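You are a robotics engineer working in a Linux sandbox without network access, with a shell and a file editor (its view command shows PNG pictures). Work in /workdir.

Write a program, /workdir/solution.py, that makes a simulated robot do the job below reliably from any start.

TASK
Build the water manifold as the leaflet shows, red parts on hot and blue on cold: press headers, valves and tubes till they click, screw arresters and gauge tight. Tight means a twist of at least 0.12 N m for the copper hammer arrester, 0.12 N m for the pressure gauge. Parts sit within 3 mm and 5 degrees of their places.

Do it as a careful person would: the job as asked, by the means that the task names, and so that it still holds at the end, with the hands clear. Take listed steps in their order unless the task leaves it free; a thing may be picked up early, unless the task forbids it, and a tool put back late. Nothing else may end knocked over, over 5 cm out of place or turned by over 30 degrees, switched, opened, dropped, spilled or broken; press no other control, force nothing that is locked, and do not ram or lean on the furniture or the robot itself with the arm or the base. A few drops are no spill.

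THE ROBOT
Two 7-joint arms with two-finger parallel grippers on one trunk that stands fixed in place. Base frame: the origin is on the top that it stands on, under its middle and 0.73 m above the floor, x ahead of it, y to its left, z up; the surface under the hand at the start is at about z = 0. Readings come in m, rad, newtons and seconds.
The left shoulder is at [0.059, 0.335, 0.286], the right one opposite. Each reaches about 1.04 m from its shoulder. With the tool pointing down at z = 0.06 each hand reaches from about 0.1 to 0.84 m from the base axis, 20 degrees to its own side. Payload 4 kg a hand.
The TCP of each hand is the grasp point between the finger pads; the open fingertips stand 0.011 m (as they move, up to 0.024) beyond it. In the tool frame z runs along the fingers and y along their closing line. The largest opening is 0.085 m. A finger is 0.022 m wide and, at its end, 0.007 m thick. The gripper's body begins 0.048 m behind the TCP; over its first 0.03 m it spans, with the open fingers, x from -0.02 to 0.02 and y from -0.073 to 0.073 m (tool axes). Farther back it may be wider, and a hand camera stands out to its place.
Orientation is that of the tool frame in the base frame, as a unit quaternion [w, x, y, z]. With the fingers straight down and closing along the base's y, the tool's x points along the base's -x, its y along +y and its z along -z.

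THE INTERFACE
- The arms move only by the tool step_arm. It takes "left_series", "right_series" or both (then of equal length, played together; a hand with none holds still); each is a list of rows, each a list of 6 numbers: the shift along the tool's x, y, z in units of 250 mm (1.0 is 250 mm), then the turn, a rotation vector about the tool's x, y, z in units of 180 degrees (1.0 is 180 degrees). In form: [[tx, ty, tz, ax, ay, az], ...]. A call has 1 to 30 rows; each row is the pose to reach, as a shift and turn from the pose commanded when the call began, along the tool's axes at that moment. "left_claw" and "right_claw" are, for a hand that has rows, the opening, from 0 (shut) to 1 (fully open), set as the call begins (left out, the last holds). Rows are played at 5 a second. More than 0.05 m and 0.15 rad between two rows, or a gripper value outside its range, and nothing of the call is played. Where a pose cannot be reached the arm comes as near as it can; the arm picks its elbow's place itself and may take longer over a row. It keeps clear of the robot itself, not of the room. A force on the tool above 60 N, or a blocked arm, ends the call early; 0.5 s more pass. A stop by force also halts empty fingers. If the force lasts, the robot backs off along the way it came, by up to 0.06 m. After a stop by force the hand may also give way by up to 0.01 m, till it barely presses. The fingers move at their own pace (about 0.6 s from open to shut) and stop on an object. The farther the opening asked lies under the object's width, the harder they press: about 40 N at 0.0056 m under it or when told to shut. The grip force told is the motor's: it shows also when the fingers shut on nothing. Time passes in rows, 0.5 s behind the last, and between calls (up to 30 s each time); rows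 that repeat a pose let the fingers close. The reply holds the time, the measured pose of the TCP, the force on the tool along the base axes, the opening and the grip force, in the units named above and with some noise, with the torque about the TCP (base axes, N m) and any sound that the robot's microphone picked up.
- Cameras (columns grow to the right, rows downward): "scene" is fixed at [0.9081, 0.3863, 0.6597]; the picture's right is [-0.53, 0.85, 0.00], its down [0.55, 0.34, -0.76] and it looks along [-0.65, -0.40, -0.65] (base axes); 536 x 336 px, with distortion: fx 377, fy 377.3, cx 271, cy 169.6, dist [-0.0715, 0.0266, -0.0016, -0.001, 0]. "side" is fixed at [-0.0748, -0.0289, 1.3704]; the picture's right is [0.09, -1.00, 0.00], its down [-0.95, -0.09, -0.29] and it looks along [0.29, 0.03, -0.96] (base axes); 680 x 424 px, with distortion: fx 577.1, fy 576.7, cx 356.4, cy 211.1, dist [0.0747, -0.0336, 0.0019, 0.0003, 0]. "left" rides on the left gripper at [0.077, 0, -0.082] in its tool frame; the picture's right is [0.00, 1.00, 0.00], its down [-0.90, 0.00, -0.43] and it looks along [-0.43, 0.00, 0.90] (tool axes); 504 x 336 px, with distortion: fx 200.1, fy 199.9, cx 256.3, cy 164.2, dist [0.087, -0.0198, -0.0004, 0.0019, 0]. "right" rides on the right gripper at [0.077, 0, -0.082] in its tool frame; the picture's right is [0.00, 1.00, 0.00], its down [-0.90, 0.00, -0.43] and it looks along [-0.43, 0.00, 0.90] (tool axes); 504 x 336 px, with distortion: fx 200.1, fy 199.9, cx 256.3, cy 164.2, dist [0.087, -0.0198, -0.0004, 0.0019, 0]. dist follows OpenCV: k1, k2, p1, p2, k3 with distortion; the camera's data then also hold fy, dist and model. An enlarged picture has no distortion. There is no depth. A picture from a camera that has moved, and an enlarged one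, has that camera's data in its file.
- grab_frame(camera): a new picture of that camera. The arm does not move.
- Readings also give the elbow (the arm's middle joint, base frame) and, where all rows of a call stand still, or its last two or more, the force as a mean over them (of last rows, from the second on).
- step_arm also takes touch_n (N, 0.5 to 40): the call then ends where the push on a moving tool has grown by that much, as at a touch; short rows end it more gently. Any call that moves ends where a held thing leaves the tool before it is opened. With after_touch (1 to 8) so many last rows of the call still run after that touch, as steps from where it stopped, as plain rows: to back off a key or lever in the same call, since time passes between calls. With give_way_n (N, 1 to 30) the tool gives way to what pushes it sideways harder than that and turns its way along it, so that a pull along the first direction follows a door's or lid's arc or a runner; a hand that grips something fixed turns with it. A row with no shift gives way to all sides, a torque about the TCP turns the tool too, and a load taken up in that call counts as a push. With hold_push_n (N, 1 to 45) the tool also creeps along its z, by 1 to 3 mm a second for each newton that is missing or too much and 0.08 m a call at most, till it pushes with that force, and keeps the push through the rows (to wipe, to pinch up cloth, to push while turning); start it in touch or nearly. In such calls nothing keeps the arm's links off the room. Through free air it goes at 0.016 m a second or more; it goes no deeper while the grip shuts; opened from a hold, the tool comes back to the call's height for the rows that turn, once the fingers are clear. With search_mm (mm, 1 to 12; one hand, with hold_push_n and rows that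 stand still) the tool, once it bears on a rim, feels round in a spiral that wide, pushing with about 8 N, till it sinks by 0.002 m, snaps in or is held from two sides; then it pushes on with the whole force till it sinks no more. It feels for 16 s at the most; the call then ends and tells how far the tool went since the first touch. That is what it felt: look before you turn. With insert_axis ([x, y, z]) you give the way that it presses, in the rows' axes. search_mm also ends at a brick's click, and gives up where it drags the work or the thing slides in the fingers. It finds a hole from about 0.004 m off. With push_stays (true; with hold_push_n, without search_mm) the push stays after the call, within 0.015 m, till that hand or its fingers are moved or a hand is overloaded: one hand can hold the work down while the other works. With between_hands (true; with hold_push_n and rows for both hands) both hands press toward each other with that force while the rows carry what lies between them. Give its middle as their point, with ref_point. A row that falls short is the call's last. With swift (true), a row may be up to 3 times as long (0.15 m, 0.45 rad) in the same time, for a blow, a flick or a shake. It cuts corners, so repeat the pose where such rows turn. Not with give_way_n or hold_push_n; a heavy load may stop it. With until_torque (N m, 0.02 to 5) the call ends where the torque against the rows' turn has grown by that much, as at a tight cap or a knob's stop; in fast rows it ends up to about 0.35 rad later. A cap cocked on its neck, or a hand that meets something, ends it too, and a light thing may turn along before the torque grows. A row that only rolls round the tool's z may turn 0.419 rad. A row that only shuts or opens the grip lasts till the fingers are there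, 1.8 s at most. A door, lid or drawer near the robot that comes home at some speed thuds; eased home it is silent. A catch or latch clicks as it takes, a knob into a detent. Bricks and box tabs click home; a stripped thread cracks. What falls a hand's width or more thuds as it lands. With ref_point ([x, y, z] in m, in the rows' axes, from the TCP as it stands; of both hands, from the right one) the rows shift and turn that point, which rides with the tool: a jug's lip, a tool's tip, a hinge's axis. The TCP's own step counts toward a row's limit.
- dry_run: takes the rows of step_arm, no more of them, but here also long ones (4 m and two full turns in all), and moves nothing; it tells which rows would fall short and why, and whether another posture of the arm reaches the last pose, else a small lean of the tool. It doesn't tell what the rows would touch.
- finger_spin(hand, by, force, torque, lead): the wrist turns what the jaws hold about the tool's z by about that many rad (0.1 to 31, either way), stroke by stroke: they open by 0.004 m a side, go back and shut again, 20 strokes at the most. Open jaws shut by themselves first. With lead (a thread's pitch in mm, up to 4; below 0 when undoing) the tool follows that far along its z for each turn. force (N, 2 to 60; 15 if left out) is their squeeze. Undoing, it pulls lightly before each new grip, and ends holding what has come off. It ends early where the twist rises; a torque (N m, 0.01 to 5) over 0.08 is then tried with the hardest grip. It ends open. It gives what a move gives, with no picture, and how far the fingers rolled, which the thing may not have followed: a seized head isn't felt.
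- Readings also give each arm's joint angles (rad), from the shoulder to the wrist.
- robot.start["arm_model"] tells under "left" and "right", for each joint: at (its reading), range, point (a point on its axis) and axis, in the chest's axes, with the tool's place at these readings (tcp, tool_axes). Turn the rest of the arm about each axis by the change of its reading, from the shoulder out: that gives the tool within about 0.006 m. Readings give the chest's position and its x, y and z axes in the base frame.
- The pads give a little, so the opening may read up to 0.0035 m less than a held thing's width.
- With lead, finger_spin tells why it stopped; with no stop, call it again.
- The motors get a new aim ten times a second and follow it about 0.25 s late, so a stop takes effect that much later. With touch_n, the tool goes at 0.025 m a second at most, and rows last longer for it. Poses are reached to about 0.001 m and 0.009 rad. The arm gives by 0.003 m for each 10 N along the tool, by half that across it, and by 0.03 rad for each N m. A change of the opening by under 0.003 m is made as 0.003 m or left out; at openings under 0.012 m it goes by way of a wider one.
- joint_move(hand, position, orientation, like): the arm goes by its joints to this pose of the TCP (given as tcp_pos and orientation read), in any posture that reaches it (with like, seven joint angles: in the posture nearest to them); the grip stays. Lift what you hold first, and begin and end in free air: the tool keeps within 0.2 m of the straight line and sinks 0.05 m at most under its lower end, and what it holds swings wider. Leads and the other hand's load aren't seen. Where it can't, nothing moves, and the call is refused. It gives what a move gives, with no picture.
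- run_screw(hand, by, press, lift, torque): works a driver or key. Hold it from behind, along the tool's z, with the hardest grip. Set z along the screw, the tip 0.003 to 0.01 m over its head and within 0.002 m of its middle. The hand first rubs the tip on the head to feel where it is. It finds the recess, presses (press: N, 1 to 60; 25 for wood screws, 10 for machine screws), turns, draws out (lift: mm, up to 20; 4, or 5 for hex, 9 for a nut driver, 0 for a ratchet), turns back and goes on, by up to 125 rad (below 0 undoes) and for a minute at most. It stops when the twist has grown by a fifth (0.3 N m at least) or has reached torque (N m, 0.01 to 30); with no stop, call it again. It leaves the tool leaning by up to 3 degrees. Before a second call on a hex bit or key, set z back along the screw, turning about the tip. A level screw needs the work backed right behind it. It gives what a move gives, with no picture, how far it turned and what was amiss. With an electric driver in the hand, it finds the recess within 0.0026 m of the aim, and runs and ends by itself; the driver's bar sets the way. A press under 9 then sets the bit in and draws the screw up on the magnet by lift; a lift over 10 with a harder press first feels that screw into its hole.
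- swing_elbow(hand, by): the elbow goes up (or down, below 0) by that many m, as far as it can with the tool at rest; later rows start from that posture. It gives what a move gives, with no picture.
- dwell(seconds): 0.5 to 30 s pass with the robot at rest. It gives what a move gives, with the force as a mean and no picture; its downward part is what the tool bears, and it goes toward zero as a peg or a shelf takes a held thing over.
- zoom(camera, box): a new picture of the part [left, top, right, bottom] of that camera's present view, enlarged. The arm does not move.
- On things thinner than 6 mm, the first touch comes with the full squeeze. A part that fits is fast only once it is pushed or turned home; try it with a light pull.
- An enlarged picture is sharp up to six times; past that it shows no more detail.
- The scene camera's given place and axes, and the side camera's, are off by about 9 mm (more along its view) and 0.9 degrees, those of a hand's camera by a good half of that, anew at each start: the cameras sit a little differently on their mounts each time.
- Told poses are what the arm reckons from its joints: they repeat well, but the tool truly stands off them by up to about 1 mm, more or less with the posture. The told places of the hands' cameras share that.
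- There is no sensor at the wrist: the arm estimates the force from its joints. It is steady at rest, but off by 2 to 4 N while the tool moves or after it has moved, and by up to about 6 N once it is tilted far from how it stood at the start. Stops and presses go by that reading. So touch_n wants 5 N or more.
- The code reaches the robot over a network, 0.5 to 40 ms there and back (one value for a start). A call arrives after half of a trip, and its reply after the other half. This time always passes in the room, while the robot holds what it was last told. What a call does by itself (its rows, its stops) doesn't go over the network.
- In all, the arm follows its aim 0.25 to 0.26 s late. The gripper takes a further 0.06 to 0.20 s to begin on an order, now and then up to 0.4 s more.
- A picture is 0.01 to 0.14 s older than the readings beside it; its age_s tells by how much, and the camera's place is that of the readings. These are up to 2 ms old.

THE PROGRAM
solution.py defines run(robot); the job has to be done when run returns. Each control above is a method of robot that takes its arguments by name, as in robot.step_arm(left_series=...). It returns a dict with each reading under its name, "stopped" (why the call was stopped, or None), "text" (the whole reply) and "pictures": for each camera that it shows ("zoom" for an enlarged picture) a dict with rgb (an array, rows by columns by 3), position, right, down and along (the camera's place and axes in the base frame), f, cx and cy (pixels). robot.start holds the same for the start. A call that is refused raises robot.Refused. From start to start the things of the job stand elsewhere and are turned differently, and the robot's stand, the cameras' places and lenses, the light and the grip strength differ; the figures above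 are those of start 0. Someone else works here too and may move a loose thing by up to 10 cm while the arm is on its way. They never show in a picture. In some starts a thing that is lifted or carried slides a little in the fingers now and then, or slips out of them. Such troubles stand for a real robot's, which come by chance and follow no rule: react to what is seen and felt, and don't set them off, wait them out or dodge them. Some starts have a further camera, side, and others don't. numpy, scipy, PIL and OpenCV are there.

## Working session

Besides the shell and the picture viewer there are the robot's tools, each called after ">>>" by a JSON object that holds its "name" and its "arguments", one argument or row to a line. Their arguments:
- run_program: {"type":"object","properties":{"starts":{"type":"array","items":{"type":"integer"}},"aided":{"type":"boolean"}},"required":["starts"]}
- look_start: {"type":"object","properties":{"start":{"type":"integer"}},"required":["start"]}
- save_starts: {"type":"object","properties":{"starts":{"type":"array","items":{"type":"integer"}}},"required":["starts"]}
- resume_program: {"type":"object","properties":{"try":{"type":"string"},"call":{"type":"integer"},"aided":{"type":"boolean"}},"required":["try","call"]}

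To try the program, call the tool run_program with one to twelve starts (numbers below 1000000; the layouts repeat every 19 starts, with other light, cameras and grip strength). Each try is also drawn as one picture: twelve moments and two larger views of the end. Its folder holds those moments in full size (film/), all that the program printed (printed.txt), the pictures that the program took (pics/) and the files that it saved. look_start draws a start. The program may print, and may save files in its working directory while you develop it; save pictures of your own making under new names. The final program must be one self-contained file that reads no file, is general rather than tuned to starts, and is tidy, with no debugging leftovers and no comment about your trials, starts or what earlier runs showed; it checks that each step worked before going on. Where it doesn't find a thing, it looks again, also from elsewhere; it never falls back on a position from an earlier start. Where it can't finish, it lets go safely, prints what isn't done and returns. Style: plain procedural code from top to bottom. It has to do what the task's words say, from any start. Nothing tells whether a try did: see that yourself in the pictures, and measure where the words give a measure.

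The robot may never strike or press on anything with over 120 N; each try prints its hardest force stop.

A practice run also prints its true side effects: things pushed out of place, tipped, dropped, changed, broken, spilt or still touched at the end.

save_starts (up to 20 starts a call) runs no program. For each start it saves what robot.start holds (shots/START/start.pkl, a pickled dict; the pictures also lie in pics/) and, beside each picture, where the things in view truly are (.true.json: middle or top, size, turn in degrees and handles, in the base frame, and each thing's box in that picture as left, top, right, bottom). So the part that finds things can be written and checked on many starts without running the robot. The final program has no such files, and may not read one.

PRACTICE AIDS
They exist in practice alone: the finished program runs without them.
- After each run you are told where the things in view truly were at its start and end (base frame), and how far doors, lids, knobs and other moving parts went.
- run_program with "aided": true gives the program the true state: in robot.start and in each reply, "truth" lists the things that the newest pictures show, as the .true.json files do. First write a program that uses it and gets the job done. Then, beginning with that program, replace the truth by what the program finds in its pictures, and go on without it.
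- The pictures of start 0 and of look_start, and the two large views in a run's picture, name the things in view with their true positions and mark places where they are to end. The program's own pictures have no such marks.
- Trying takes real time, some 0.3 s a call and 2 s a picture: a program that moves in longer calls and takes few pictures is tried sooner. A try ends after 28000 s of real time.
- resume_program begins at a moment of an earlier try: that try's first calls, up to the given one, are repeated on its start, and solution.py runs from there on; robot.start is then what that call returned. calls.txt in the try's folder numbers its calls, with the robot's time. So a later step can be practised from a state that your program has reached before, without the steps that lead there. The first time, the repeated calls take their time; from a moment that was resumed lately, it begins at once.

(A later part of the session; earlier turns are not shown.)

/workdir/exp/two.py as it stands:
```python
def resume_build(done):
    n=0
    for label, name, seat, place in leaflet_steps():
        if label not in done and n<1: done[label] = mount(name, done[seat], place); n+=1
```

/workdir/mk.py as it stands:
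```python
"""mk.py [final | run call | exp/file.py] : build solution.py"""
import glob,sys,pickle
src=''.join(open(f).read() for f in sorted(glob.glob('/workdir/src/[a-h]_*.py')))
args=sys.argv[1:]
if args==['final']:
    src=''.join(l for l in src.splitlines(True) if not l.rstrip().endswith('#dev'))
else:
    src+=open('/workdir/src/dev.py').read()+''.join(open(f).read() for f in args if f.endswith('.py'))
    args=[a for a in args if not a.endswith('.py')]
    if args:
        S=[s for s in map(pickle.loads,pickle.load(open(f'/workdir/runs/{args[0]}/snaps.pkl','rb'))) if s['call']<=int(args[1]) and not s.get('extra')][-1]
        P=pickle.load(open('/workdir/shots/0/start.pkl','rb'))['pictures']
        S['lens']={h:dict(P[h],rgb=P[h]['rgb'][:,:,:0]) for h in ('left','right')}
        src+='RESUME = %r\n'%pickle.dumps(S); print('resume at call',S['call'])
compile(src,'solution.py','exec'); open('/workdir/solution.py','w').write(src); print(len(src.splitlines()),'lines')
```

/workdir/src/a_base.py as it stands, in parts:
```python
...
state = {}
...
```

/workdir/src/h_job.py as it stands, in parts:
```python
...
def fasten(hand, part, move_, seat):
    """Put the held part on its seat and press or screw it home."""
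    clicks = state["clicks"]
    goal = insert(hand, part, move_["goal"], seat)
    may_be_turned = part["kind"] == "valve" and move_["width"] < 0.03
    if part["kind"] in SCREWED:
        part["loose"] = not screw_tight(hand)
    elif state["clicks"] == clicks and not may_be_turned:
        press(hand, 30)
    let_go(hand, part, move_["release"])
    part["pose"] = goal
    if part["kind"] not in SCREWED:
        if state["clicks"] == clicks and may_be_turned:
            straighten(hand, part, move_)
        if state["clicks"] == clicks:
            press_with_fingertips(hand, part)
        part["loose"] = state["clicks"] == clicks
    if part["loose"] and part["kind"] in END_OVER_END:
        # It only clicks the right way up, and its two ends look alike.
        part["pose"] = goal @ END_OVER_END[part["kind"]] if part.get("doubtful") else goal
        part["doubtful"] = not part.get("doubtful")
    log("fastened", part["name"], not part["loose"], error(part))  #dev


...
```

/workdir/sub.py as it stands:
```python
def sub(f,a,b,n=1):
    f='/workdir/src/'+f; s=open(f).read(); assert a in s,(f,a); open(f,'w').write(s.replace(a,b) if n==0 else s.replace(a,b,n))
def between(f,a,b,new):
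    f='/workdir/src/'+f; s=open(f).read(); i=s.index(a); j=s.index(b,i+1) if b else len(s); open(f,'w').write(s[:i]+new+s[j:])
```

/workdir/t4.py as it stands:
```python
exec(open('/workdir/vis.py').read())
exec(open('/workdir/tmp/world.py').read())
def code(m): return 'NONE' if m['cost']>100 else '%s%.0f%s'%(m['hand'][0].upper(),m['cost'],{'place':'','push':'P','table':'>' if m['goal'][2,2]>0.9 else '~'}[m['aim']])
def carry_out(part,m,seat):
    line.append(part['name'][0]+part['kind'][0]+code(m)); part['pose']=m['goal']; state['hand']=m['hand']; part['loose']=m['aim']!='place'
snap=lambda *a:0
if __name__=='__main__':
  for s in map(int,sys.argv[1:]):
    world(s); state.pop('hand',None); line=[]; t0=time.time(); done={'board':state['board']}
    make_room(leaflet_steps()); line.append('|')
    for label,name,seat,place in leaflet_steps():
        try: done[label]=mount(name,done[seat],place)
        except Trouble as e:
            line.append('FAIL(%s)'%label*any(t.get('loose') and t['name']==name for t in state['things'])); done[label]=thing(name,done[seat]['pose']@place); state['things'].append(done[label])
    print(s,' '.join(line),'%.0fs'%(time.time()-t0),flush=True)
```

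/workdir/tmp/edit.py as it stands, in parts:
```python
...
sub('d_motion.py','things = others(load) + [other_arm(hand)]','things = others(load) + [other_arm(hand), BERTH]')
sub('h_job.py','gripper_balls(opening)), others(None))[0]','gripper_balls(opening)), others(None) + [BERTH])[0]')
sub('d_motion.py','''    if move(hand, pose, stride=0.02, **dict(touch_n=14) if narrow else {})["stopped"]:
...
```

>>> {"name": "resume_program", "arguments": {
  "try": "029_start5069",
  "call": 353,
  "aided": true
}}

```text
start 5069: the program ran to its end; ended at 1285 s after 36 calls; force stops 0; side effects: none; picture: runs/032_start5069/film.png
truly, at the start (base frame, m): hot water header middle [0.407, 0.577, 0.015], turned -88.0 degrees; cold water header middle [0.487, 0.407, 0.026], turned -88.0 degrees; copper hammer arrester middle [0.477, 0.676, 0.014], turned -105.0 degrees; copper hammer arrester middle [0.347, 0.234, 0.014], turned -170.0 degrees; pressure gauge middle [0.1, 0.111, 0.024], turned 56.0 degrees; blue handled valve middle [0.143, 0.32, 0.011], turned 165.0 degrees; blue handled valve middle [0.096, 0.221, 0.011], turned -110.0 degrees; blue handled valve middle [0.464, 0.12, 0.011], turned -141.0 degrees; red handled valve middle [0.126, 0.479, 0.011], turned 20.0 degrees; red handled valve middle [0.172, 0.585, 0.011], turned 72.0 degrees; red handled valve middle [0.097, 0.691, 0.011], turned 25.0 degrees; red tube middle [0.24, 0.742, 0.051], turned -90.0 degrees; red tube middle [0.3, 0.742, 0.051], turned -90.0 degrees; red tube middle [0.36, 0.742, 0.051], turned -90.0 degrees; blue tube middle [0.24, 0.112, 0.051], turned -90.0 degrees; blue tube middle [0.3, 0.112, 0.051], turned -90.0 degrees
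truly, at the end (base frame, m): hot water header middle [0.242, 0.427, 0.044], turned -90.0 degrees; cold water header middle [0.328, 0.427, 0.044], turned -90.0 degrees; copper hammer arrester middle [0.242, 0.344, 0.102], turned -150.0 degrees; copper hammer arrester middle [0.328, 0.372, 0.102], turned -149.0 degrees; pressure gauge middle [0.328, 0.317, 0.076], turned -41.0 degrees; blue handled valve middle [0.322, 0.427, 0.082], turned -91.0 degrees; blue handled valve middle [0.322, 0.482, 0.082], turned -89.0 degrees; blue handled valve middle [0.322, 0.537, 0.082], turned -91.0 degrees; red handled valve middle [0.079, 0.59, 0.011], turned 70.0 degrees; red handled valve middle [0.236, 0.399, 0.082], turned -90.0 degrees; red handled valve middle [0.097, 0.691, 0.011], turned 25.0 degrees; red tube middle [0.24, 0.742, 0.051], turned -90.0 degrees; red tube middle [0.3, 0.742, 0.051], turned -90.0 degrees; red tube middle [0.36, 0.742, 0.051], turned -90.0 degrees; blue tube middle [0.24, 0.112, 0.051], turned -90.0 degrees; blue tube middle [0.3, 0.112, 0.051], turned -90.0 degrees
Not done: red valve 2, red valve 3, blue tube 1, blue tube 2, blue tube 3, red tube 1, red tube 2, red tube 3
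```

```bash
cd /workdir && cut -c1-170 runs/032_start5069/log.txt; awk '$1>=373' runs/032_start5069/trace.txt | cut -c1-200
```

```text
 353 1200.2 move red valve place right 3.608 (431.7 220.4 44.8 | 130.0 -8.0 180.0) -> (242.6 399.1 52.0 | 179.9 0.0 -0.0)
 361 1219.9 measure red valve 0.892 0.898 (-0.4 -0.9 -0.0 | 1.0 0.0 0.0) E[-0.7 -0.4 -0.0 y-50 t0 z[0, 60]]
 364 1224.9 grip red valve 37.900 E[-0.7 -0.4 -0.0 y-50 t0 z[0, 60]]
 371 1243.5 hold [0.8  0.72 0.5 ] (-0.0 -0.0 -0.0 | 0.0 0.0 0.0) E[-0.3 0.1 0.1 y-91 t1 z[90, 151]]
 371 1243.5 handle 0 0.500 0.500
 371 1243.5 seat red header 0.952 (-0.7 -0.3 -0.0 | 0.0 0.0 -0.0) E[-0.0 -0.6 -0.5 y-90 t0 z[18, 69]]
 373 1246.6 touch red valve (0.4 -0.6 1.3 | -0.1 -0.1 -0.2)
 374 1248.6 pressed 30 None (234.9 398.9 96.8 | 90.0 -9.0 179.9) [ -3.4 -10.8  26.4]
 378 1253.5 fingertip costs [np.float64(3.8), np.float64(7.0)] (241.9 398.9 136.6 | 89.9 -0.0 180.0) E[-0.3 -0.1 -1.0 y-87 t0 z[53, 113]]
 385 1275.7 fingertips 0.946
 386 1277.6 pressed 38 snap (242.8 397.6 135.9 | 89.7 0.0 -179.5) [-6.9 -2.7 36.8]
 388 1279.3 fastened red valve True E[-0.3 -0.1 -0.0 y-90 t0 z[52, 112]]
 373 1246.6 step_a r {'touch_n': 8} (235.3 397.5 98.6 | 89.7 -8.2 -179.9) F[0.2, -0.9, 0.6] w37.9 stopped in row 2 (right hand): the force on the tool changed by as much as was asked; the commanded po
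 374 1248.6 step_a r {'hold_push_n': 30} (234.9 398.9 96.8 | 90.0 -9.0 179.9) F[-3.4, -10.8, 26.4] w37.9  
 375 1249.3 step_a r  (234.9 399.0 96.9 | 89.8 -8.9 179.8) F[-2.2, -6.8, 17.2] w37.9  
 376 1251.0 step_a r {'right_claw': 0.611} (234.8 399.0 97.5 | 89.8 -8.9 179.8) F[0.2, -0.5, -1.0] w51.7  
 377 1252.6 step_a r  (235.5 397.7 136.6 | 89.9 -8.0 179.9) F[-0.3, -1.5, -1.4] w51.7  
 378 1253.5 step_a r  (235.8 397.8 154.8 | 89.9 -8.0 179.9) F[0.3, 0.6, -1.2] w51.7  
 379 1258.0 joint_ r  (219.1 140.7 374.7 | 44.3 -7.3 -172.7) F[-0.7, -0.7, -0.4] w51.7  
 380 1260.9 joint_ r  (202.2 -117.3 374.9 | 4.3 -5.8 -168.9) F[1.0, 0.4, -1.6] w51.7  
 381 1263.9 joint_ r  (184.9 -374.9 374.9 | -32.4 -3.7 -171.6) F[0.8, 0.5, -0.1] w51.7  
 382 1267.3 joint_ r  (175.7 -623.1 403.8 | -68.8 -0.0 -179.8) F[-0.7, 0.6, -0.1] w51.7  
 383 1268.7 step_a l {'left_claw': 0.0} (175.4 622.5 403.5 | 68.8 -0.1 179.9) F[2.3, 0.3, -0.1] w0.0  
 384 1274.0 joint_ l  (242.4 399.4 156.5 | 89.7 0.0 -179.8) F[0.0, 1.4, -0.3] w0.0  
 385 1275.7 step_a l {'touch_n': 8} (241.7 398.9 137.5 | 89.7 0.1 -179.9) F[0.8, -0.7, 3.5] w0.0 stopped in row 1 (left hand): the force on the tool changed by as much as was asked; the commanded pose
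 386 1277.6 step_a l {'hold_push_n': 38} (242.8 397.6 135.9 | 89.7 0.0 -179.5) F[-6.9, -2.7, 36.8] w0.0  heard: snap
 387 1278.3 step_a l  (241.3 398.5 139.9 | 89.7 -0.1 -179.9) F[0.3, 0.3, -0.6] w0.0  
 388 1279.3 step_a l  (242.2 398.4 157.4 | 89.7 -0.2 -180.0) F[-0.2, 0.7, -0.6] w0.0  
 389 1284.8 joint_ l  (175.8 622.8 403.7 | 68.7 0.1 -179.9) F[0.5, -0.2, -1.8] w0.0  
```

```bash
cd /workdir && for f in runs/02[5678]_*/log.txt; do awk -v f=$f '/ move /{ft=0; lean=$12} /fingertips/{ft=1} /fastened .* valve True/{print ft, $(NF-3)}' $f; done | sort | uniq -c; grep -h "straighten" runs/02[3-9]_*/log.txt | cut -c1-120
```

```text
     28 0 y-89
     40 0 y-90
     32 0 y-91
      1 0 y-92
      1 1 y-87
      1 1 y-88
      6 1 y-89
     16 1 y-90
      9 1 y-91
 514 1464.2 straighten 14.191 None [-0.07  0.05  0.04]
```

```bash
cd /workdir && python - <<'EOF'
from sub import *
sub('h_job.py','''        if state["clicks"] == clicks and may_be_turned:
            straighten''','''        if state["clicks"] == clicks and part["kind"] == "valve":
            straighten''')
EOF
python mk.py 029_start5069 353 exp/two.py
```

```text
resume at call 353
1936 lines
```

>>> {"name": "resume_program", "arguments": {
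  "try": "029_start5069",
  "call": 353,
  "aided": true
}}

```text
start 5069: the program ran to its end; ended at 1293 s after 43 calls; force stops 0; side effects: none; picture: runs/033_start5069/film.png
truly, at the start (base frame, m): hot water header middle [0.407, 0.577, 0.015], turned -88.0 degrees; cold water header middle [0.487, 0.407, 0.026], turned -88.0 degrees; copper hammer arrester middle [0.477, 0.676, 0.014], turned -105.0 degrees; copper hammer arrester middle [0.347, 0.234, 0.014], turned -170.0 degrees; pressure gauge middle [0.1, 0.111, 0.024], turned 56.0 degrees; blue handled valve middle [0.143, 0.32, 0.011], turned 165.0 degrees; blue handled valve middle [0.096, 0.221, 0.011], turned -110.0 degrees; blue handled valve middle [0.464, 0.12, 0.011], turned -141.0 degrees; red handled valve middle [0.126, 0.479, 0.011], turned 20.0 degrees; red handled valve middle [0.172, 0.585, 0.011], turned 72.0 degrees; red handled valve middle [0.097, 0.691, 0.011], turned 25.0 degrees; red tube middle [0.24, 0.742, 0.051], turned -90.0 degrees; red tube middle [0.3, 0.742, 0.051], turned -90.0 degrees; red tube middle [0.36, 0.742, 0.051], turned -90.0 degrees; blue tube middle [0.24, 0.112, 0.051], turned -90.0 degrees; blue tube middle [0.3, 0.112, 0.051], turned -90.0 degrees
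truly, at the end (base frame, m): hot water header middle [0.242, 0.427, 0.044], turned -90.0 degrees; cold water header middle [0.328, 0.427, 0.044], turned -90.0 degrees; copper hammer arrester middle [0.242, 0.344, 0.102], turned -150.0 degrees; copper hammer arrester middle [0.328, 0.372, 0.102], turned -149.0 degrees; pressure gauge middle [0.328, 0.317, 0.076], turned -41.0 degrees; blue handled valve middle [0.322, 0.427, 0.082], turned -91.0 degrees; blue handled valve middle [0.322, 0.482, 0.082], turned -89.0 degrees; blue handled valve middle [0.322, 0.537, 0.082], turned -91.0 degrees; red handled valve middle [0.079, 0.59, 0.011], turned 70.0 degrees; red handled valve middle [0.236, 0.4, 0.082], turned -91.0 degrees; red handled valve middle [0.097, 0.691, 0.011], turned 25.0 degrees; red tube middle [0.24, 0.742, 0.051], turned -90.0 degrees; red tube middle [0.3, 0.742, 0.051], turned -90.0 degrees; red tube middle [0.36, 0.742, 0.051], turned -90.0 degrees; blue tube middle [0.24, 0.112, 0.051], turned -90.0 degrees; blue tube middle [0.3, 0.112, 0.051], turned -90.0 degrees
Not done: red valve 2, red valve 3, blue tube 1, blue tube 2, blue tube 3, red tube 1, red tube 2, red tube 3
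```

```bash
cd /workdir && cut -c1-170 runs/033_start5069/log.txt | tail -9; (OMP_NUM_THREADS=1 python t4.py 0 1 2 3 4 5 6 7 8 15 > tmp/a.txt 2>&1 & OMP_NUM_THREADS=1 python t4.py 9 10 11 12 13 14 16 17 18 > tmp/b.txt 2>&1; wait); cat tmp/a.txt tmp/b.txt | cut -c1-330
```

```text
 372 1244.3 touch red valve (0.3 -0.2 1.1 | -0.1 0.1 0.1)
 373 1246.2 pressed 30 None (234.6 399.1 96.5 | 89.9 -8.7 179.6) [-2.5 -9.8 27. ]
 378 1251.1 measure red valve 0.783 0.807 (-0.2 0.0 0.0 | 4.3 0.0 0.0) E[-0.5 -0.4 -1.0 y-87 t0 z[53, 113]]
 382 1257.0 straighten -4.278 None [ 0.05 -0.23 -0.03]
 385 1259.6 measure red valve 0.839 0.827 (-0.7 -0.0 -0.0 | 0.4 0.0 0.0) E[0.2 -0.9 -1.0 y-91 t0 z[53, 113]]
 385 1259.6 fingertip costs [np.float64(3.8), np.float64(7.0)] (241.6 399.1 136.6 | -120.1 0.0 180.0) E[-0.7 -0.9 -1.0 y-91 t0 z[53, 113]]
 392 1283.1 fingertips 0.946
 393 1285.0 pressed 38 snap (241.7 398.7 136.1 | -120.0 0.1 179.4) [-7.4  0.4 38.7]
 395 1286.7 fastened red valve True E[-0.7 -0.9 -0.0 y-91 t0 z[52, 112]]
0 | bhL1 rhL0 ggL0 aaL3> aaL0 aaR4> aaR0 bvR4> bvR1 bvL4> bvL0 bvR4> bvR1 rvR8~ rvR4> rvL1 rvL2> rvL0 rvL3> rvL0 btL0 btL1 btL0 rtR2 rtL1 rtL0 47s
1 | bhL0 rhL1 ggL0 aaR3> aaR0 aaR2> aaR0 bvL8~ bvL3> bvL0 bvL8~ bvL2> bvL0 bvL8~ bvL3> bvL0 rvL3> rvL0 rvL7~ rvL2> rvL0 rvL9> rvL0 btL0 btL1 btL0 rtR2 rtL1 rtL0 64s
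2 | bhR1 rhR0 ggR0 aaR0 aaL6> aaL0 bvR3> bvR1 bvR3> bvR1 bvR4> bvR0 rvR10~ rvR3> rvR1 rvL3> rvL0 rvL2> rvL0 btL0 btL1 btL0 rtR2 rtL1 rtL0 43s
3 | bhL0 rhL1 ggR1 aaR5> aaR0 aaR5> aaR0 bvR4> bvL1 bvL4> bvL0 bvL8~ bvL4> bvL1 rvL9~ rvL2> rvL0 rvR8~ rvR3> rvL1 rvL2> rvL0 btL0 btL0 btL0 rtL3 rtL0 rtL0 60s
4 | bhL0 rhL7> rhL0 ggR1 aaR4> aaR0 aaL3> aaL0 bvR6> bvR0 bvR4> bvR1 bvL8~ bvL1> bvL0 rvL3> rvL0 rvL3> rvR1 rvR10~ rvR3> rvR0 btR1 btR0 btL1 rtR2 rtL1 rtL0 54s
5 | bhL0 rhL4> rhL1 ggL0 aaL7> aaL0 aaL2> aaL0 bvL7~ bvL2> bvL0 bvL8~ bvL3> bvL1 bvR4> bvR1 rvR3> rvR0 rvR7~ rvR2> rvR1 rvR2> rvR1 btR1 btR0 btL1 rtR2 rtL1 rtL0 66s
6 | bhR5 rhR0 ggR0 aaR7~ aaL3> aaL0 aaL3> aaR1 bvR10~ bvR2> bvR0 bvR3> bvL1 bvL8~ bvL3> bvL0 rvL3> rvR1 rvR7~ rvR3> rvL1 rvL2> rvL0 btL0 btL0 btL0 rtL3 rtL0 rtL0 64s
7 | bhL0 rhL0 ggL0 aaL7~ aaL2> aaL0 aaR3> aaR0 bvR5> bvR0 bvR7~ bvR3> bvL1 bvL8~ bvL1> bvL0 rvL4> rvR1 rvL3> rvL0 rvL3> rvL0 btL0 btL1 btL0 rtR2 rtL1 rtL0 58s
8 | bhR3 rhR0 ggR0 aaR2> aaR0 aaL3> aaL0 bvL7~ bvL3> bvL1 bvR4> bvR1 bvR8~ bvR2> bvR1 rvR8~ rvL3> rvL0 rvL4> rvL0 rvR7> rvR1 btR1 btR0 btL1 rtR2 rtL1 rtL0 57s
15 bvL8> | bhL0 rhL5> rhL3 ggR2 aaR5> aaL1 aaL2> aaL1 bvL1 bvL8~ bvL2> bvL1 bvL3> bvL0 rvL7~ rvL4> rvR4 rvL3> rvL2 rvL3> rvL1 btL0 btL0 btL0 rtL1 rtL1 rtL0 37s
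9 aaR13P | bhR0 rhR2 ggR0 aaR3> aaR0 aaR3> aaR0 bvR2> bvR1 bvR7~ bvL4> bvL1 bvL8~ bvL3> bvL0 rvL8~ rvL2> rvL0 rvR8~ rvR2> rvR1 rvR8> rvR0 btR1 btR0 btL1 rtR2 rtL1 rtL0 78s
10 | bhR0 rhR1 ggL11> ggL0 aaL3> aaL0 aaL3> aaL0 bvL8~ bvL7~ bvL2> bvL0 bvL3> bvL0 bvR8~ bvR2> bvR0 rvL3> rvL0 rvR11~ rvR2> rvR1 rvL3> rvL0 btL0 btL1 btL0 rtR2 rtL1 rtL0 63s
11 | bhR0 rhR12~ rhR4> rhL2 ggR1 aaL3> aaL0 aaR4> aaL1 bvL8~ bvL3> bvL1 bvL7~ bvR4> bvR1 bvR8> bvR0 rvL8> rvR1 rvR7~ rvR7~ rvR3> rvR0 rvR3> rvR0 btR1 btR0 btL1 rtR2 rtL1 rtL0 71s
12 | bhL0 rhR1 ggR0 aaR2> aaR0 aaL4> aaL0 bvR4> bvL1 bvL3> bvL0 bvL3> bvL0 rvL8~ rvL3> rvR1 rvR7~ rvR3> rvR0 rvL4> rvR1 btR0 btR1 btL1 rtL0 rtL0 rtL0 51s
13 | bhL0 rhL6> rhR2 ggR0 aaR11~ aaR2> aaR0 aaL4> aaL0 bvL7> bvL1 bvL3> bvL0 bvL8~ bvL2> bvL1 rvR9~ rvR3> rvR0 rvL4> rvR1  btR0 btR1 btL1 rtL0 rtL0 rtL0 54s
14 | bhL0 rhL3 ggR1 aaR2> aaR0 aaR2> aaR0 bvL4> bvL1 bvL7~ bvL3> bvL1 bvL8~ bvL3> bvL0 rvR4> rvL1 rvL7~ rvL2> rvL0 rvL8~ rvL2> rvL0 btL0 btL1 btL0 rtR2 rtL1 rtL0 67s
16 | bhL0 rhL0 ggL0 aaL2> aaL0 aaL3> aaL1 bvL4> bvL1 bvL9> bvL1 bvL4> bvL1 rvR9~ rvR4> rvL1 rvL8~ rvL2> rvL0 rvL7~ rvL4> rvR1 btR0 btR0 btL1 rtL2 rtL0 rtL0 61s
17 | bhR0 rhR0 ggR0 aaR2> aaL1 aaL4> aaL0 bvL8~ bvL2> bvL0 bvL5> bvL0 bvL3> bvL0 rvR8~ rvR3> rvR0 rvR7~ rvR3> rvR1 rvR7~ rvR2> rvR0 btR1 btR0 btL1 rtR2 rtL1 rtL0 68s
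18 rvL16P | bhL0 rhL10 ggL0 aaR5> aaL1 aaL7~ aaL2> aaL1 bvL8> bvL0 bvL3> bvL1 bvL8~ bvL4> bvL0 rvL7~ rvL7~ rvL3> rvL4 rvL2> rvL2 rvL2> rvL1 btL0 btL0 btL0 rtL1 rtL1 rtL0 49s
```

```bash
cd /workdir && python mk.py final && sed -n '/-- pictures\|-- seeing\|-- looking\|-- vision/,/-- finding things/p' solution.py | head -300; grep -n "^# ---" solution.py
```

```text
1832 lines
# ---------------------------------------------------------------- seeing

def ramp(value, low, high):
    return np.clip((value - low) / (high - low), 0, 1)


def colour_maps(rgb):
    """How well each pixel fits each material, after balancing the colours on the grey of the table."""
    pixels = rgb.reshape(-1, 3)[::7] + 1
    grey = np.ones(3)
    for tolerance in (0.3, 0.15):
        balanced = pixels / grey
        pale = (np.ptp(balanced, axis=1) < tolerance * balanced.max(1)) & (pixels.max(1) > 70)
        if pale.mean() > 0.03:
            grey = np.median(pixels[pale] / pixels[pale].mean(1, keepdims=True), axis=0)
    level = np.percentile(pixels[pale].mean(1), 60) if pale.mean() > 0.03 else 160
    hue, saturation, value = cv2.split(cv2.cvtColor((rgb / (grey * level)).astype(np.float32), cv2.COLOR_RGB2HSV))
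    hue = np.where(hue > 300, hue - 360, hue)
    lit = ramp(value, 0.08, 0.2)
    around = cv2.resize(cv2.medianBlur((value[::6, ::6] * 120).clip(0, 255).astype(np.uint8), 21), value.shape[::-1]) / 120
    white = ramp(value / np.maximum(around, 0.9), 1.03, 1.15) * ramp(saturation, 0.25, 0.12)
    return dict(red=ramp(hue, -30, -18) * ramp(hue, 15, 9) * ramp(saturation, 0.25, 0.45) * lit,
                copper=ramp(hue, 7, 13) * ramp(hue, 34, 28) * ramp(saturation, 0.3, 0.55) * lit,
                brass=ramp(hue, 24, 31) * ramp(hue, 68, 58) * ramp(saturation, 0.35, 0.65) * lit,
                wood=ramp(hue, 20, 28) * ramp(hue, 62, 52) * ramp(saturation, 0.12, 0.22) * ramp(saturation, 0.85, 0.65),
                blue=ramp(hue, 190, 205) * ramp(hue, 255, 240) * ramp(saturation, 0.2, 0.4) * lit,
                dark=ramp(value, 0.7, 0.45) * ramp(saturation * value, 0.2, 0.1),
                white=white, dim=1 - white)


def prepare(hand, tool_pose, width, shot):
    rgb = cv2.GaussianBlur(shot["rgb"].astype(np.float32), (0, 0), 0.8)
    picture = dict(hand=hand, tool=tool_pose, rgb=rgb, f=shot["f"], centre=np.array([shot["cx"], shot["cy"]]),
                   size=np.array(rgb.shape[1::-1]), fingers=gripper_thing(tool_pose, width),
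                   colours={colour: (255 * fits).astype(np.uint8) for colour, fits in colour_maps(rgb).items()})
    covered = np.zeros(rgb.shape[:2], np.uint8)
    for piece in picture["fingers"]["shape"]["solids"]:
        outline = cv2.convexHull(project(picture, apply(tool_pose, piece["points"])).astype(np.int32))
        cv2.fillConvexPoly(covered, outline, 1)
    picture["free"] = np.pad(covered[1:-1, 1:-1] == 0, 1)
    return picture


def take(hand, box):
    shot = call("zoom", camera=hand, box=[int(v) for v in box])["pictures"]["zoom"]
    return prepare(hand, tool(hand), float(reading(hand, "gripper_width")), shot)


def take_of(hand, points):
    """An enlarged picture that holds the points."""
    lens = state["robot"].start["pictures"][hand]
    local = apply(inv(tool(hand) @ state["mount"][hand]), points)
    flat = np.clip(local[:, :2] / np.maximum(local[:, 2:], 0.02), -1.3, 1.3)
    square = (flat ** 2).sum(1, keepdims=True)
    pixels = flat * (1 + lens["dist"][0] * square + lens["dist"][1] * square ** 2) * lens["f"] + [lens["cx"], lens["cy"]]
    size = np.array(lens["rgb"].shape[1::-1])
    half = size / 2 * np.clip(((np.ptp(pixels, axis=0) + 30) / size).max(), 0.2, 1)
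    centre = np.clip((pixels.max(0) + pixels.min(0)) / 2, half, size - half)
    return take(hand, np.r_[centre - half, centre + half].round())


def camera(picture):
    return picture["tool"] @ state["mount"][picture["hand"]]


def project(picture, points):
    pose = camera(picture)
    local = (points - pose[:3, 3]) @ pose[:3, :3]
    return local[..., :2] / np.maximum(local[..., 2:], 0.005) * picture["f"] + picture["centre"]


def pixel_index(picture, points):
    pixels = np.clip(project(picture, points) + 0.5, 0, picture["size"] - 1).astype(int)
    return pixels[..., 1], pixels[..., 0]


def first_hit(origin, rays, things):
    """For each ray, in lengths of the ray, where it first meets one of the things, and the colour there."""
    depth, colour = np.full(len(rays), np.inf), np.full(len(rays), "", object)
    unit = rays / norm(rays, axis=1, keepdims=True)
    for item in things:
        start, local = apply(inv(item["pose"]), origin[None])[0], unit @ item["pose"][:3, :3]
        for piece in item["shape"]["solids"]:
            to_centre = piece["centre"] - start
            near = np.flatnonzero(to_centre @ to_centre - (local @ to_centre) ** 2 < piece["half"] @ piece["half"])
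            if len(near):
                slope = local[near] @ piece["planes"][:, :3].T + 1e-12
                reach = -(piece["planes"][:, :3] @ start + piece["planes"][:, 3]) / slope
                enter, leave = np.where(slope < 0, reach, 0).max(1), np.where(slope > 0, reach, np.inf).min(1)
                hit = (enter < leave) & (enter < depth[near]) & (enter > 0)
                depth[near[hit]], colour[near[hit]] = enter[hit], piece["colour"] or "other"
    return depth / norm(rays, axis=1), colour


def note_known(pictures, things):
    """Note for the pixels of each picture how far off the known things are there, and how much of each colour they explain."""
    for picture in pictures:
        pose, (width, height) = camera(picture), picture["size"]
        pixels = np.stack(np.meshgrid(np.arange(1, width, 3), np.arange(1, height, 3)), -1)
        rays = as_balls((pixels.reshape(-1, 2) - picture["centre"]) / picture["f"], 1) @ pose[:3, :3].T
        depth, label = (values.reshape(pixels.shape[:2]) for values in first_hit(pose[:3, 3], rays / norm(rays, axis=1)[:, None], things))
        picture["depth"], picture["fresh"] = depth, {}
        for colour, fits in picture["colours"].items():
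            usual = np.zeros(label.shape, np.float32)
            for known in set(label.ravel()) - {"", "other"} if colour != "dim" else ():
                usual[label == known] = 1 if known == colour else fits[1::3, 1::3][label == known].mean() / 255
            picture["fresh"][colour] = (1 - 0.6 * cv2.dilate(usual, np.ones((3, 3)))) / 255


def evidence(picture, points, colour):
    """How well the picture shows this colour at the points, and whether they are in sight."""
    rows, columns = pixel_index(picture, points)
    open_ = picture["depth"][rows // 3, columns // 3] > norm(points - camera(picture)[:3, 3], axis=-1) - 0.006
    return picture["colours"][colour][rows, columns] * picture["fresh"][colour][rows // 3, columns // 3], picture["free"][rows, columns] & open_


SIGHTS = slants(150)[:, :3, 2]


@functools.lru_cache(None)
def looks(name):
    """For each colour of a thing: points that have it, and how well each of them shows from each direction."""
    model, result = SHAPES[name], {}
    for colour in sorted({piece["colour"] for piece in model["solids"]} - {None}):
        points, normals = (values[:90] for values in spread([piece for piece in model["solids"] if piece["colour"] == colour], model["solids"]))
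        facing = SIGHTS @ normals.T
        hidden = [first_hit(sight, points - sight, [thing(name, np.eye(4))])[0] < 0.998 for sight in SIGHTS] & (facing > -0.05)
        result[colour] = points, ramp(facing, 0.2, 1) * ~((SIGHTS @ SIGHTS.T > np.cos(20 * DEG)) @ hidden)
    if name == "gauge":
        # The dial is told from other bright patches by the dimmer ring round it.
        result["dim"] = slants(45)[:, :3, 1] * 0.03 + 0.048 * Z, np.outer(np.maximum(SIGHTS[:, 2], 0), np.ones(45))
    return result


def likeness(name, poses, pictures, thin=1):
    """How well the colours in the pictures fit a thing at each of the poses, from 0 to 1."""
    model = SHAPES[name]
    centres = apply(poses, model["centre"][None])[:, 0]
    match, seen = np.zeros((2, len(poses), len(looks(name))))
    for picture in pictures:
        pixels = project(picture, centres)
        near = np.flatnonzero((np.abs(pixels - picture["size"] / 2) < picture["size"] / 2 + 3 * model["radius"] * picture["f"]).all(1))
        towards = np.einsum("nji,nj->ni", poses[near, :3, :3], camera(picture)[:3, 3] - centres[near])
        sight = (towards @ SIGHTS.T).argmax(1)
        for k, (colour, (points, shown)) in enumerate(looks(name).items()):
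            value, weight = evidence(picture, apply(poses[near], points[::thin]), colour)
            weight = weight * shown[sight, ::thin] / (towards ** 2).sum(1, keepdims=True)
            match[near, k] += (weight * value).sum(1)
            seen[near, k] += weight.sum(1)
    doubt = 0.1 * seen.mean(1, keepdims=True) + 1
    fits = np.log((match + 0.3 * doubt) / (seen + doubt) + 0.03)
    return np.exp(np.average(fits, axis=1, weights=0.25 + seen / (seen + doubt))) * (seen.sum(1) > 0)


def outline(picture, item):
    """The points of a thing's outline that a picture should show, their outward normals and the colours inside them."""
    eye, points, normals = camera(picture)[:3, 3], [], []
    for piece in item["shape"]["solids"]:
        if piece["sharp"]:
            rim = apply(item["pose"], piece["points"])
            rim = rim[cv2.convexHull(project(picture, rim).astype(np.float32), returnPoints=False)[:, 0]]
            sides = np.roll(rim, -1, 0) - rim
            marks = np.r_[0, np.cumsum(norm(sides, axis=1))]
            at = np.arange(0, marks[-1], 0.0015 + marks[-1] / 300)
            k = np.searchsorted(marks, at, "right") - 1
            points.append(rim[k] + sides[k] * ((at - marks[k]) / np.diff(marks)[k])[:, None])
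            normal = np.cross(sides[k], points[-1] - eye)
            normals.append(normal / norm(normal, axis=1, keepdims=True) * np.sign((normal * (points[-1] - rim.mean(0))).sum(1))[:, None])
    points, normals = np.concatenate(points), np.concatenate(normals)
    keep = (np.abs(project(picture, points) - picture["size"] / 2) < picture["size"] / 2 - 5).all(1)
    points, normals = points[keep], normals[keep]
    if not len(points):
        return points, normals, np.zeros(0, object)
    near = [other for other in others(item) if "name" in item and
            norm(middle(other) - middle(item)) < other["shape"]["radius"] + item["shape"]["radius"] + 0.08]
    scene = [item, picture["fingers"]] + near
    inner_depth, inner = first_hit(eye, points - 0.0003 * normals - eye, scene)
    outer_depth, outer = first_hit(eye, points + 0.0012 * normals - eye, scene)
    slack = 0.005 / norm(points - eye, axis=1)
    keep = (inner_depth > 1 - slack) & (outer_depth > 1 - slack / 2) & (inner != outer)
    return points[keep], normals[keep], inner[keep]


def outline_edges(picture, item, reach):
    """Find in the picture the edges along a thing's outline: its points, their outward normals and how far off each is."""
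    eye, (points, normals, inner) = camera(picture)[:3, 3], outline(picture, item)
    if not len(points):
        return points, normals, np.zeros(0)
    pixel = np.median(norm(points - eye, axis=1)) / picture["f"]
    offsets = np.arange(-int(2 * reach / pixel) - 5, int(2 * reach / pixel) + 6) * pixel / 2
    line = project(picture, points[:, None] + offsets[:, None] * normals[:, None]).astype(np.float32)
    values = cv2.remap(picture["rgb"], line[..., 0], line[..., 1], cv2.INTER_LINEAR)
    contrast = norm(values[:, 4:] - values[:, :-4], axis=2)
    for colour in set(inner) & set(picture["colours"]):
        mine = inner == colour
        fits = cv2.remap(picture["colours"][colour], line[mine, :, 0], line[mine, :, 1], cv2.INTER_LINEAR) / 255
        contrast[mine] *= 0.5 + np.clip(cv2.blur(fits[:, :-4] - fits[:, 4:], (5, 1)), -0.2, 0.5)
    offsets = offsets[2:-2]
    best = (contrast * np.exp(-0.5 * (offsets / (reach + pixel)) ** 2))[:, 1:-1].argmax(1) + 1
    before, peak, after = (contrast[np.arange(len(best)), best + k] for k in (-1, 0, 1))
    refined = offsets[best] + pixel / 2 * np.clip((after - before) / np.maximum(4 * peak - 2 * before - 2 * after, 1e-6), -1, 1)
    return points, normals, np.where(peak > 5, refined, np.nan)


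def outline_strength(picture, item):
    """For points along a thing's outline, how clearly an edge runs along it there, from 0 to 1."""
    points, normals, _ = outline(picture, item)
    centres = project(picture, points)
    across = project(picture, points + MM * normals) - centres
    across /= norm(across, axis=1, keepdims=True)
    line = (centres[:, None] + np.arange(-1, 1.1, 0.5)[:, None] * across[:, None]).astype(np.float32)
    if not len(line):
        return np.zeros(0)
    gx, gy = (cv2.remap(cv2.Scharr(picture["rgb"], -1, *way) / 32, line[..., 0], line[..., 1], cv2.INTER_LINEAR) for way in ((1, 0), (0, 1)))
    ax, ay = across.T[..., None, None]
    return ramp(norm(gx * ax + gy * ay, axis=2) - 1.5 * norm(gx * ay - gy * ax, axis=2), 1, 8).max(1)


def twist(frame, values):
    return frame @ shift(*values[:3]) @ turn(values[3:]) @ inv(frame)


ON_TABLE = np.array([5 * MM, 5 * MM, 0.02 * MM, 0.02 * DEG, 0.02 * DEG, 10 * DEG])
ANYHOW = np.array([4 * MM] * 3 + [8 * DEG] * 3)
MOUNT_DOUBT = np.array([4 * MM] * 3 + [1 * DEG] * 3)


def fit(items, pictures, freedom=ON_TABLE, axes=np.eye(4), reaches=(4, 2.5, 1.5, 1, 1), calibrate=False):
    """Move things till their outlines lie on the edges in the pictures; with calibrate, the cameras on their mounts too.
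    The freedom tells how far they may be off along and about the axes. Returns the share of each outline that was found."""
    frames = [shift(*middle(item) - axes[:3, 3]) @ axes for item in items]
    starts, mounts = [item["pose"] for item in items], dict(state["mount"])
    doubt = np.concatenate([freedom] * len(items) + [MOUNT_DOUBT * (1 if calibrate else 1e-4)] * 2)
    values = np.zeros(len(doubt))
    for reach in np.array(reaches) * MM:
        rows, errors, weights, found = [np.zeros((0, len(values)))], [[]], [[]], [[] for _ in items]
        pairs = [(picture, k, item) for picture in pictures for k, item in enumerate(items)]
        for picture, k, item in pairs + [(picture, None, picture["fingers"]) for picture in pictures if calibrate]:
            points, normals, offsets = outline_edges(picture, item, reach if k is not None else min(reach, 0.004))
            eye = camera(picture)
            pixel = norm(points - eye[:3, 3], axis=1) / picture["f"]
            row, m = np.zeros((len(points), len(values))), len(items) + HANDS.index(picture["hand"])
            moved = [(m, eye, -1)]
            if k is not None:
                moved.append((k, frames[k], 1))
                found[k] += list(np.abs(offsets) < 0.0005 + pixel)
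            for column, frame, sign in moved:
                lever = np.cross(points - frame[:3, 3], normals)
                row[:, 6 * column:6 * column + 6] = sign * np.c_[normals @ frame[:3, :3], lever @ frame[:3, :3]]
            good = np.isfinite(offsets)
            rows.append(row[good])
            errors.append(offsets[good])
            weights.append(min(1, 30 / max(len(points), 1)) / (0.0002 + 0.4 * pixel[good]) ** 2)
        rows, errors, weights = np.concatenate(rows), np.concatenate(errors), np.concatenate(weights)
        change = np.zeros(len(values))
        for scale in (1, 0.6, 0.4, 0.3):
            robust = weights / (1 + ((errors - rows @ change) / (scale * reach + 0.0001)) ** 2) ** 2
            change = np.linalg.solve(rows.T @ (rows * robust[:, None]) + np.diag(doubt ** -2), rows.T @ (robust * errors) - values / doubt ** 2)
        values += change
        for k, item in enumerate(items):
            item["pose"] = twist(frames[k], values[6 * k:6 * k + 6]) @ starts[k]
        for hand, correction in zip(HANDS, values[-12:].reshape(2, 6)):
            state["mount"][hand] = mounts[hand] @ twist(np.eye(4), correction) if calibrate else mounts[hand]
    return [np.sum(hits) / (len(hits) + 5) for hits in found]


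# ---------------------------------------------------------------- finding things
66:# ---------------------------------------------------------------- what things look like (mm)
246:# ---------------------------------------------------------------- the arms
312:# ---------------------------------------------------------------- moving
529:# ---------------------------------------------------------------- seeing
795:# ---------------------------------------------------------------- finding things
1082:# ---------------------------------------------------------------- choosing a grasp
1360:# ---------------------------------------------------------------- handling the parts
1781:# ---------------------------------------------------------------- the job
```

```bash
cd /workdir && sed -n 141,300p src/f_find.py | grep -v "#dev$"; sed -n 88,110p solution.py
```

```text
def grid(low, high, spacing=0.005):
    return np.array([(x, y, 0.0) for x in np.arange(low[0], high[0], spacing) for y in np.arange(low[1], high[1], spacing)])


def table_spots(spacing=0.005):
    """Points on the bare table top round the board."""
    spots = apply(state["board"]["pose"], grid(*TABLE, spacing))
    fixed = [item for item in state["things"] if not item.get("loose")]
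    return spots[clearance(as_balls(spots[:, None] + 0.012 * Z), fixed) > 0]


def view(hand, point, distance, used):
    """Look at a point from above, facing otherwise than in the used poses. Returns the pictures, none if it can't be done."""
    turns = np.concatenate([yaws(18) @ turn(Y * pitch * DEG) @ DOWN for pitch in (0, -15, -30)])
    eyes = turns @ state["mount"][hand]
    poses = turns.copy()
    poses[:, :3, 3] = point - distance * eyes[:, :3, :3] @ [0, -0.26, 0.966] - eyes[:, :3, 3]
    joints, cost = postures(hand, poses)
    cost = (cost + 0.3 * np.abs(joints - reading(hand, "joint angles")).max(-1)).min(1) + 8 * (1 + poses[:, 2, 2])
    cost += sum(np.maximum(poses[:, :3, 0] @ pose[:3, 0], 0) for pose in used)
    cost[clearance(place_balls(poses, gripper_balls(0.085)), others(None)) < 0.035] = np.inf
    if cost.min() > 8:
        return []
    try:
        park(other_hand(hand))
        travel(hand, poses[cost.argmin()])
    except Trouble:
        return []
    used.append(poses[cost.argmin()])
    return [take(hand, (0, 0, 290, 193)), take(hand, (214, 0, 504, 193))]


def find_board():
    """Look for the board from high up, keeping above all that may stand on the table."""
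    unknown = dict(pose=np.eye(4), shape=shape(block((150, 900), (-900, 900), (0, 280))))
    pictures = []
    for hand, y in (("left", 0.05), ("left", 0.4), ("left", 0.22), ("right", -0.2), ("left", 0.65), ("right", -0.5)):
        state["things"].append(unknown)
        pictures += view(hand, np.array([0.3, y, 0]), 0.5, [p["tool"] for p in pictures])
        state["things"].pop()
        note_known(pictures, others(None))
        poses = resting_poses("board", pictures, grid((0.05, -0.7), (0.65, 0.9)), others(None))[0] if pictures else np.zeros((0, 4, 4))
        for score, pose in search("board", poses, pictures, others(None), ON_TABLE, 4)[:1]:
            board = thing("board", pose)
            in_sight = np.any([picture["free"][pixel_index(picture, apply(pose, board["shape"]["skin"]))] for picture in pictures], axis=0)
            if score > 0.62 and in_sight.mean() > 0.85 and fit([board], pictures, reaches=(12, 8, 5, 3))[0] > 0.3:
                return board
    raise Trouble("the board was not found")


def find_leaflet(pictures):
    """The leaflet leans behind the board, somewhere along it; it is found by its outline."""
    places = grid((-0.005, -0.12), (0.006, 0.12), 0.005)
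    leaflets = [thing("leaflet", state["board"]["pose"] @ shift(*place) @ LEAFLET_PLACE) for place in places]
    leaflets.sort(key=lambda item: -sum(outline_strength(picture, item).sum() for picture in pictures))
    return max(leaflets[:4], key=lambda item: fit([item], pictures, reaches=(8, 5, 3, 2))[0])


# Rounds of looking: from how far, at which places, and how well a sighting has to be rated after each.
SURVEY_VIEWS = ((0.36, ((0, 0.05), (0.2, 0.26), (0, 0.32), (-0.2, 0.32), (-0.14, 0.1), (0.14, 0.1)), 0.42),
                (0.3, ((0.26, 0.35), (0.17, 0.15), (0, 0.42), (-0.25, 0.4), (-0.22, 0.15)), 0.34),
                (0.27, ((0.3, 0.25), (0.12, 0.3), (0, 0.22), (-0.12, 0.25), (-0.1, 0.44), (-0.16, 0.04)), 0.2))


def look_at(points, distance):
    """Pictures of the points, each facing another way, by the hand that is at work or else by the other."""
    pictures, used = [], []
    for point in points:
        for hand in sorted(HANDS, key=lambda hand: hand != state.get("hand")):
            if more := view(hand, point, distance, used):
                pictures, state["hand"] = pictures + more, hand
                break
    return pictures


def look_round(distance, places):
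    """Pictures of places round the board (x, y in its frame), each by the hand on that side, else by the other."""
    pictures, left_over = [], []
    for hand in HANDS:
        used = []
        for x, y in left_over + [(x, y * SIDE[hand]) for x, y in places]:
            more = view(hand, apply(state["board"]["pose"], np.array([[x, y, 0]]))[0], distance, used)
            left_over = left_over + [(x, y)] * (not more and hand == "left")
            pictures += more
    return pictures


def finger_pictures():
    return [take(hand, (60, 130, 444, 336)) for hand in HANDS]


def find_fingers(hand, pictures):
    """Place a camera on its mount by the finger pads in its pictures, trying from all round where it is told to be."""
    told, trials = state["mount"][hand], []
    for steps in itertools.product(range(-2, 3), range(-2, 3), range(-4, 5)):
        state["mount"][hand] = told @ shift(*np.multiply(steps, 0.006))
        fit([], pictures, reaches=(4, 2, 1), calibrate=True)
        score = sum(np.mean(np.abs(outline_edges(picture, picture["fingers"], 0.004)[2]) < 0.0005)
                    + outline_strength(picture, picture["fingers"]).mean() for picture in pictures)
        trials.append((score - 0.01 * norm((inv(told) @ state["mount"][hand])[:3, 3] / [0.004, 0.004, 0.008]) ** 2, state["mount"][hand]))
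    state["mount"][hand] = max(trials, key=lambda trial: trial[0])[1]


def calibrate_cameras(board, pictures, fingers):
    """Find how the hand cameras sit on their mounts: by the fingers first, then till the board lines up in all pictures."""
    for hand in HANDS:
        find_fingers(hand, [picture for picture in fingers if picture["hand"] == hand])
    pose, mounts, trials = board["pose"], state["mount"], []
    for offset in np.r_[np.zeros((1, 3)), 0.02 * yaws(6)[:, :3, 0]]:
        board["pose"], state["mount"] = shift(*offset) @ pose, dict(mounts)
        share = fit([board], pictures + fingers, reaches=(30, 24, 18, 12, 8, 5, 3, 2, 1.5), calibrate=True)[0]
        trials.append((share, board["pose"], state["mount"]))
        if share > 0.9:
            break
    _, board["pose"], state["mount"] = max(trials, key=lambda trial: trial[0])


def survey():
    """Find all the things, and from the same pictures how the hand cameras sit on their mounts."""
    fingers = finger_pictures()
    state["board"] = board = find_board()
    state["things"] += [board, thing("neighbours", board["pose"])]
    unknown = [dict(pose=board["pose"], shape=shape(block((-300, 400), (-500, 400), (0, 105)))),
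               dict(pose=board["pose"] @ LEAFLET_PLACE, shape=shape(block((-10, 150), (-300, 300), (0, 308))))]
    wanted = {"red rack": 1, "blue rack": 1, "arrester": 2, "blue header": 1, "red header": 1, "red valve": 3, "blue valve": 3, "gauge": 1}
    pictures, found = [], [board]
    for number, (distance, places, least) in enumerate(SURVEY_VIEWS):
        state["things"] += unknown
        pictures += look_round(distance, places)
        del state["things"][-len(unknown):]
        fingers += finger_pictures()
        if not number:
            calibrate_cameras(board, pictures, fingers)
            state["things"].append(find_leaflet(pictures))
        for bar in (0.5, least):
            for name in [name for name in wanted if wanted[name]]:
                for item in detect(name, wanted[name], pictures, table_spots(), bar):
                    item["loose"] = item["kind"] != "rack"
                    state["things"].append(item)
                    found.append(item)
                    wanted[name] -= 1
            fit(found, pictures + fingers, reaches=(2.5, 1.5, 1), calibrate=True)
        if not any(wanted.values()):
            break
    for rack in [item for item in found if item["kind"] == "rack"]:
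        rack["shape"] = SHAPES["rack"]
        state["things"] += [dict(thing(rack["name"].replace("rack", "tube"), rack["pose"] @ shift(x * MM, 0, 0.006)), loose=True)
                            for x in RACK_SLOTS]
    """Points spread over these pieces where they are outside all the solids, and the normals there."""
    random, faces = np.random.default_rng(0), np.concatenate([piece["faces"] for piece in pieces])
    area = norm(np.cross(faces[:, 1] - faces[:, 0], faces[:, 2] - faces[:, 0]), axis=1)
    chosen = random.choice(len(faces), 400, p=area / area.sum())
    points = (faces[chosen] * random.dirichlet([1, 1, 1], 400)[..., None]).sum(1)
    normals = np.concatenate([piece["normals"] for piece in pieces])[chosen]
    outer = np.all([((points + MM * normals) @ s["planes"][:, :3].T + s["planes"][:, 3]).max(1) > 0 for s in solids], axis=0)
    return points[outer], normals[outer]


def shape(*solids):
    hull = np.concatenate([piece["points"] for piece in solids])
    centre = (hull.max(0) + hull.min(0)) / 2
    return dict(solids=solids, corners=hull, centre=centre, radius=norm(hull - centre, axis=1).max(),
                skin=np.r_[spread(solids, solids)[0][:140], [piece["centre"] for piece in solids]])


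PORTS = {"red": (-82.5, -27.5, 27.5, 82.5), "blue": (-110, -55, 0, 55, 110)}
HEADER_END = {"red": 116, "blue": 143.5}
ROW_X = {"red": -43, "blue": 43}
RACK_SLOTS = (-60, 0, 60)
```

```bash
cd /workdir && cp solution.py old/final_b.py && cp -r src old/src_final_b && python -m pyflakes solution.py 2>&1 | head; grep -n "#dev\|log(\|snap(\|dump(" solution.py
```

```text
python3.13: No module named pyflakes
679:    fits = np.log((match + 0.3 * doubt) / (seen + doubt) + 0.03)
```

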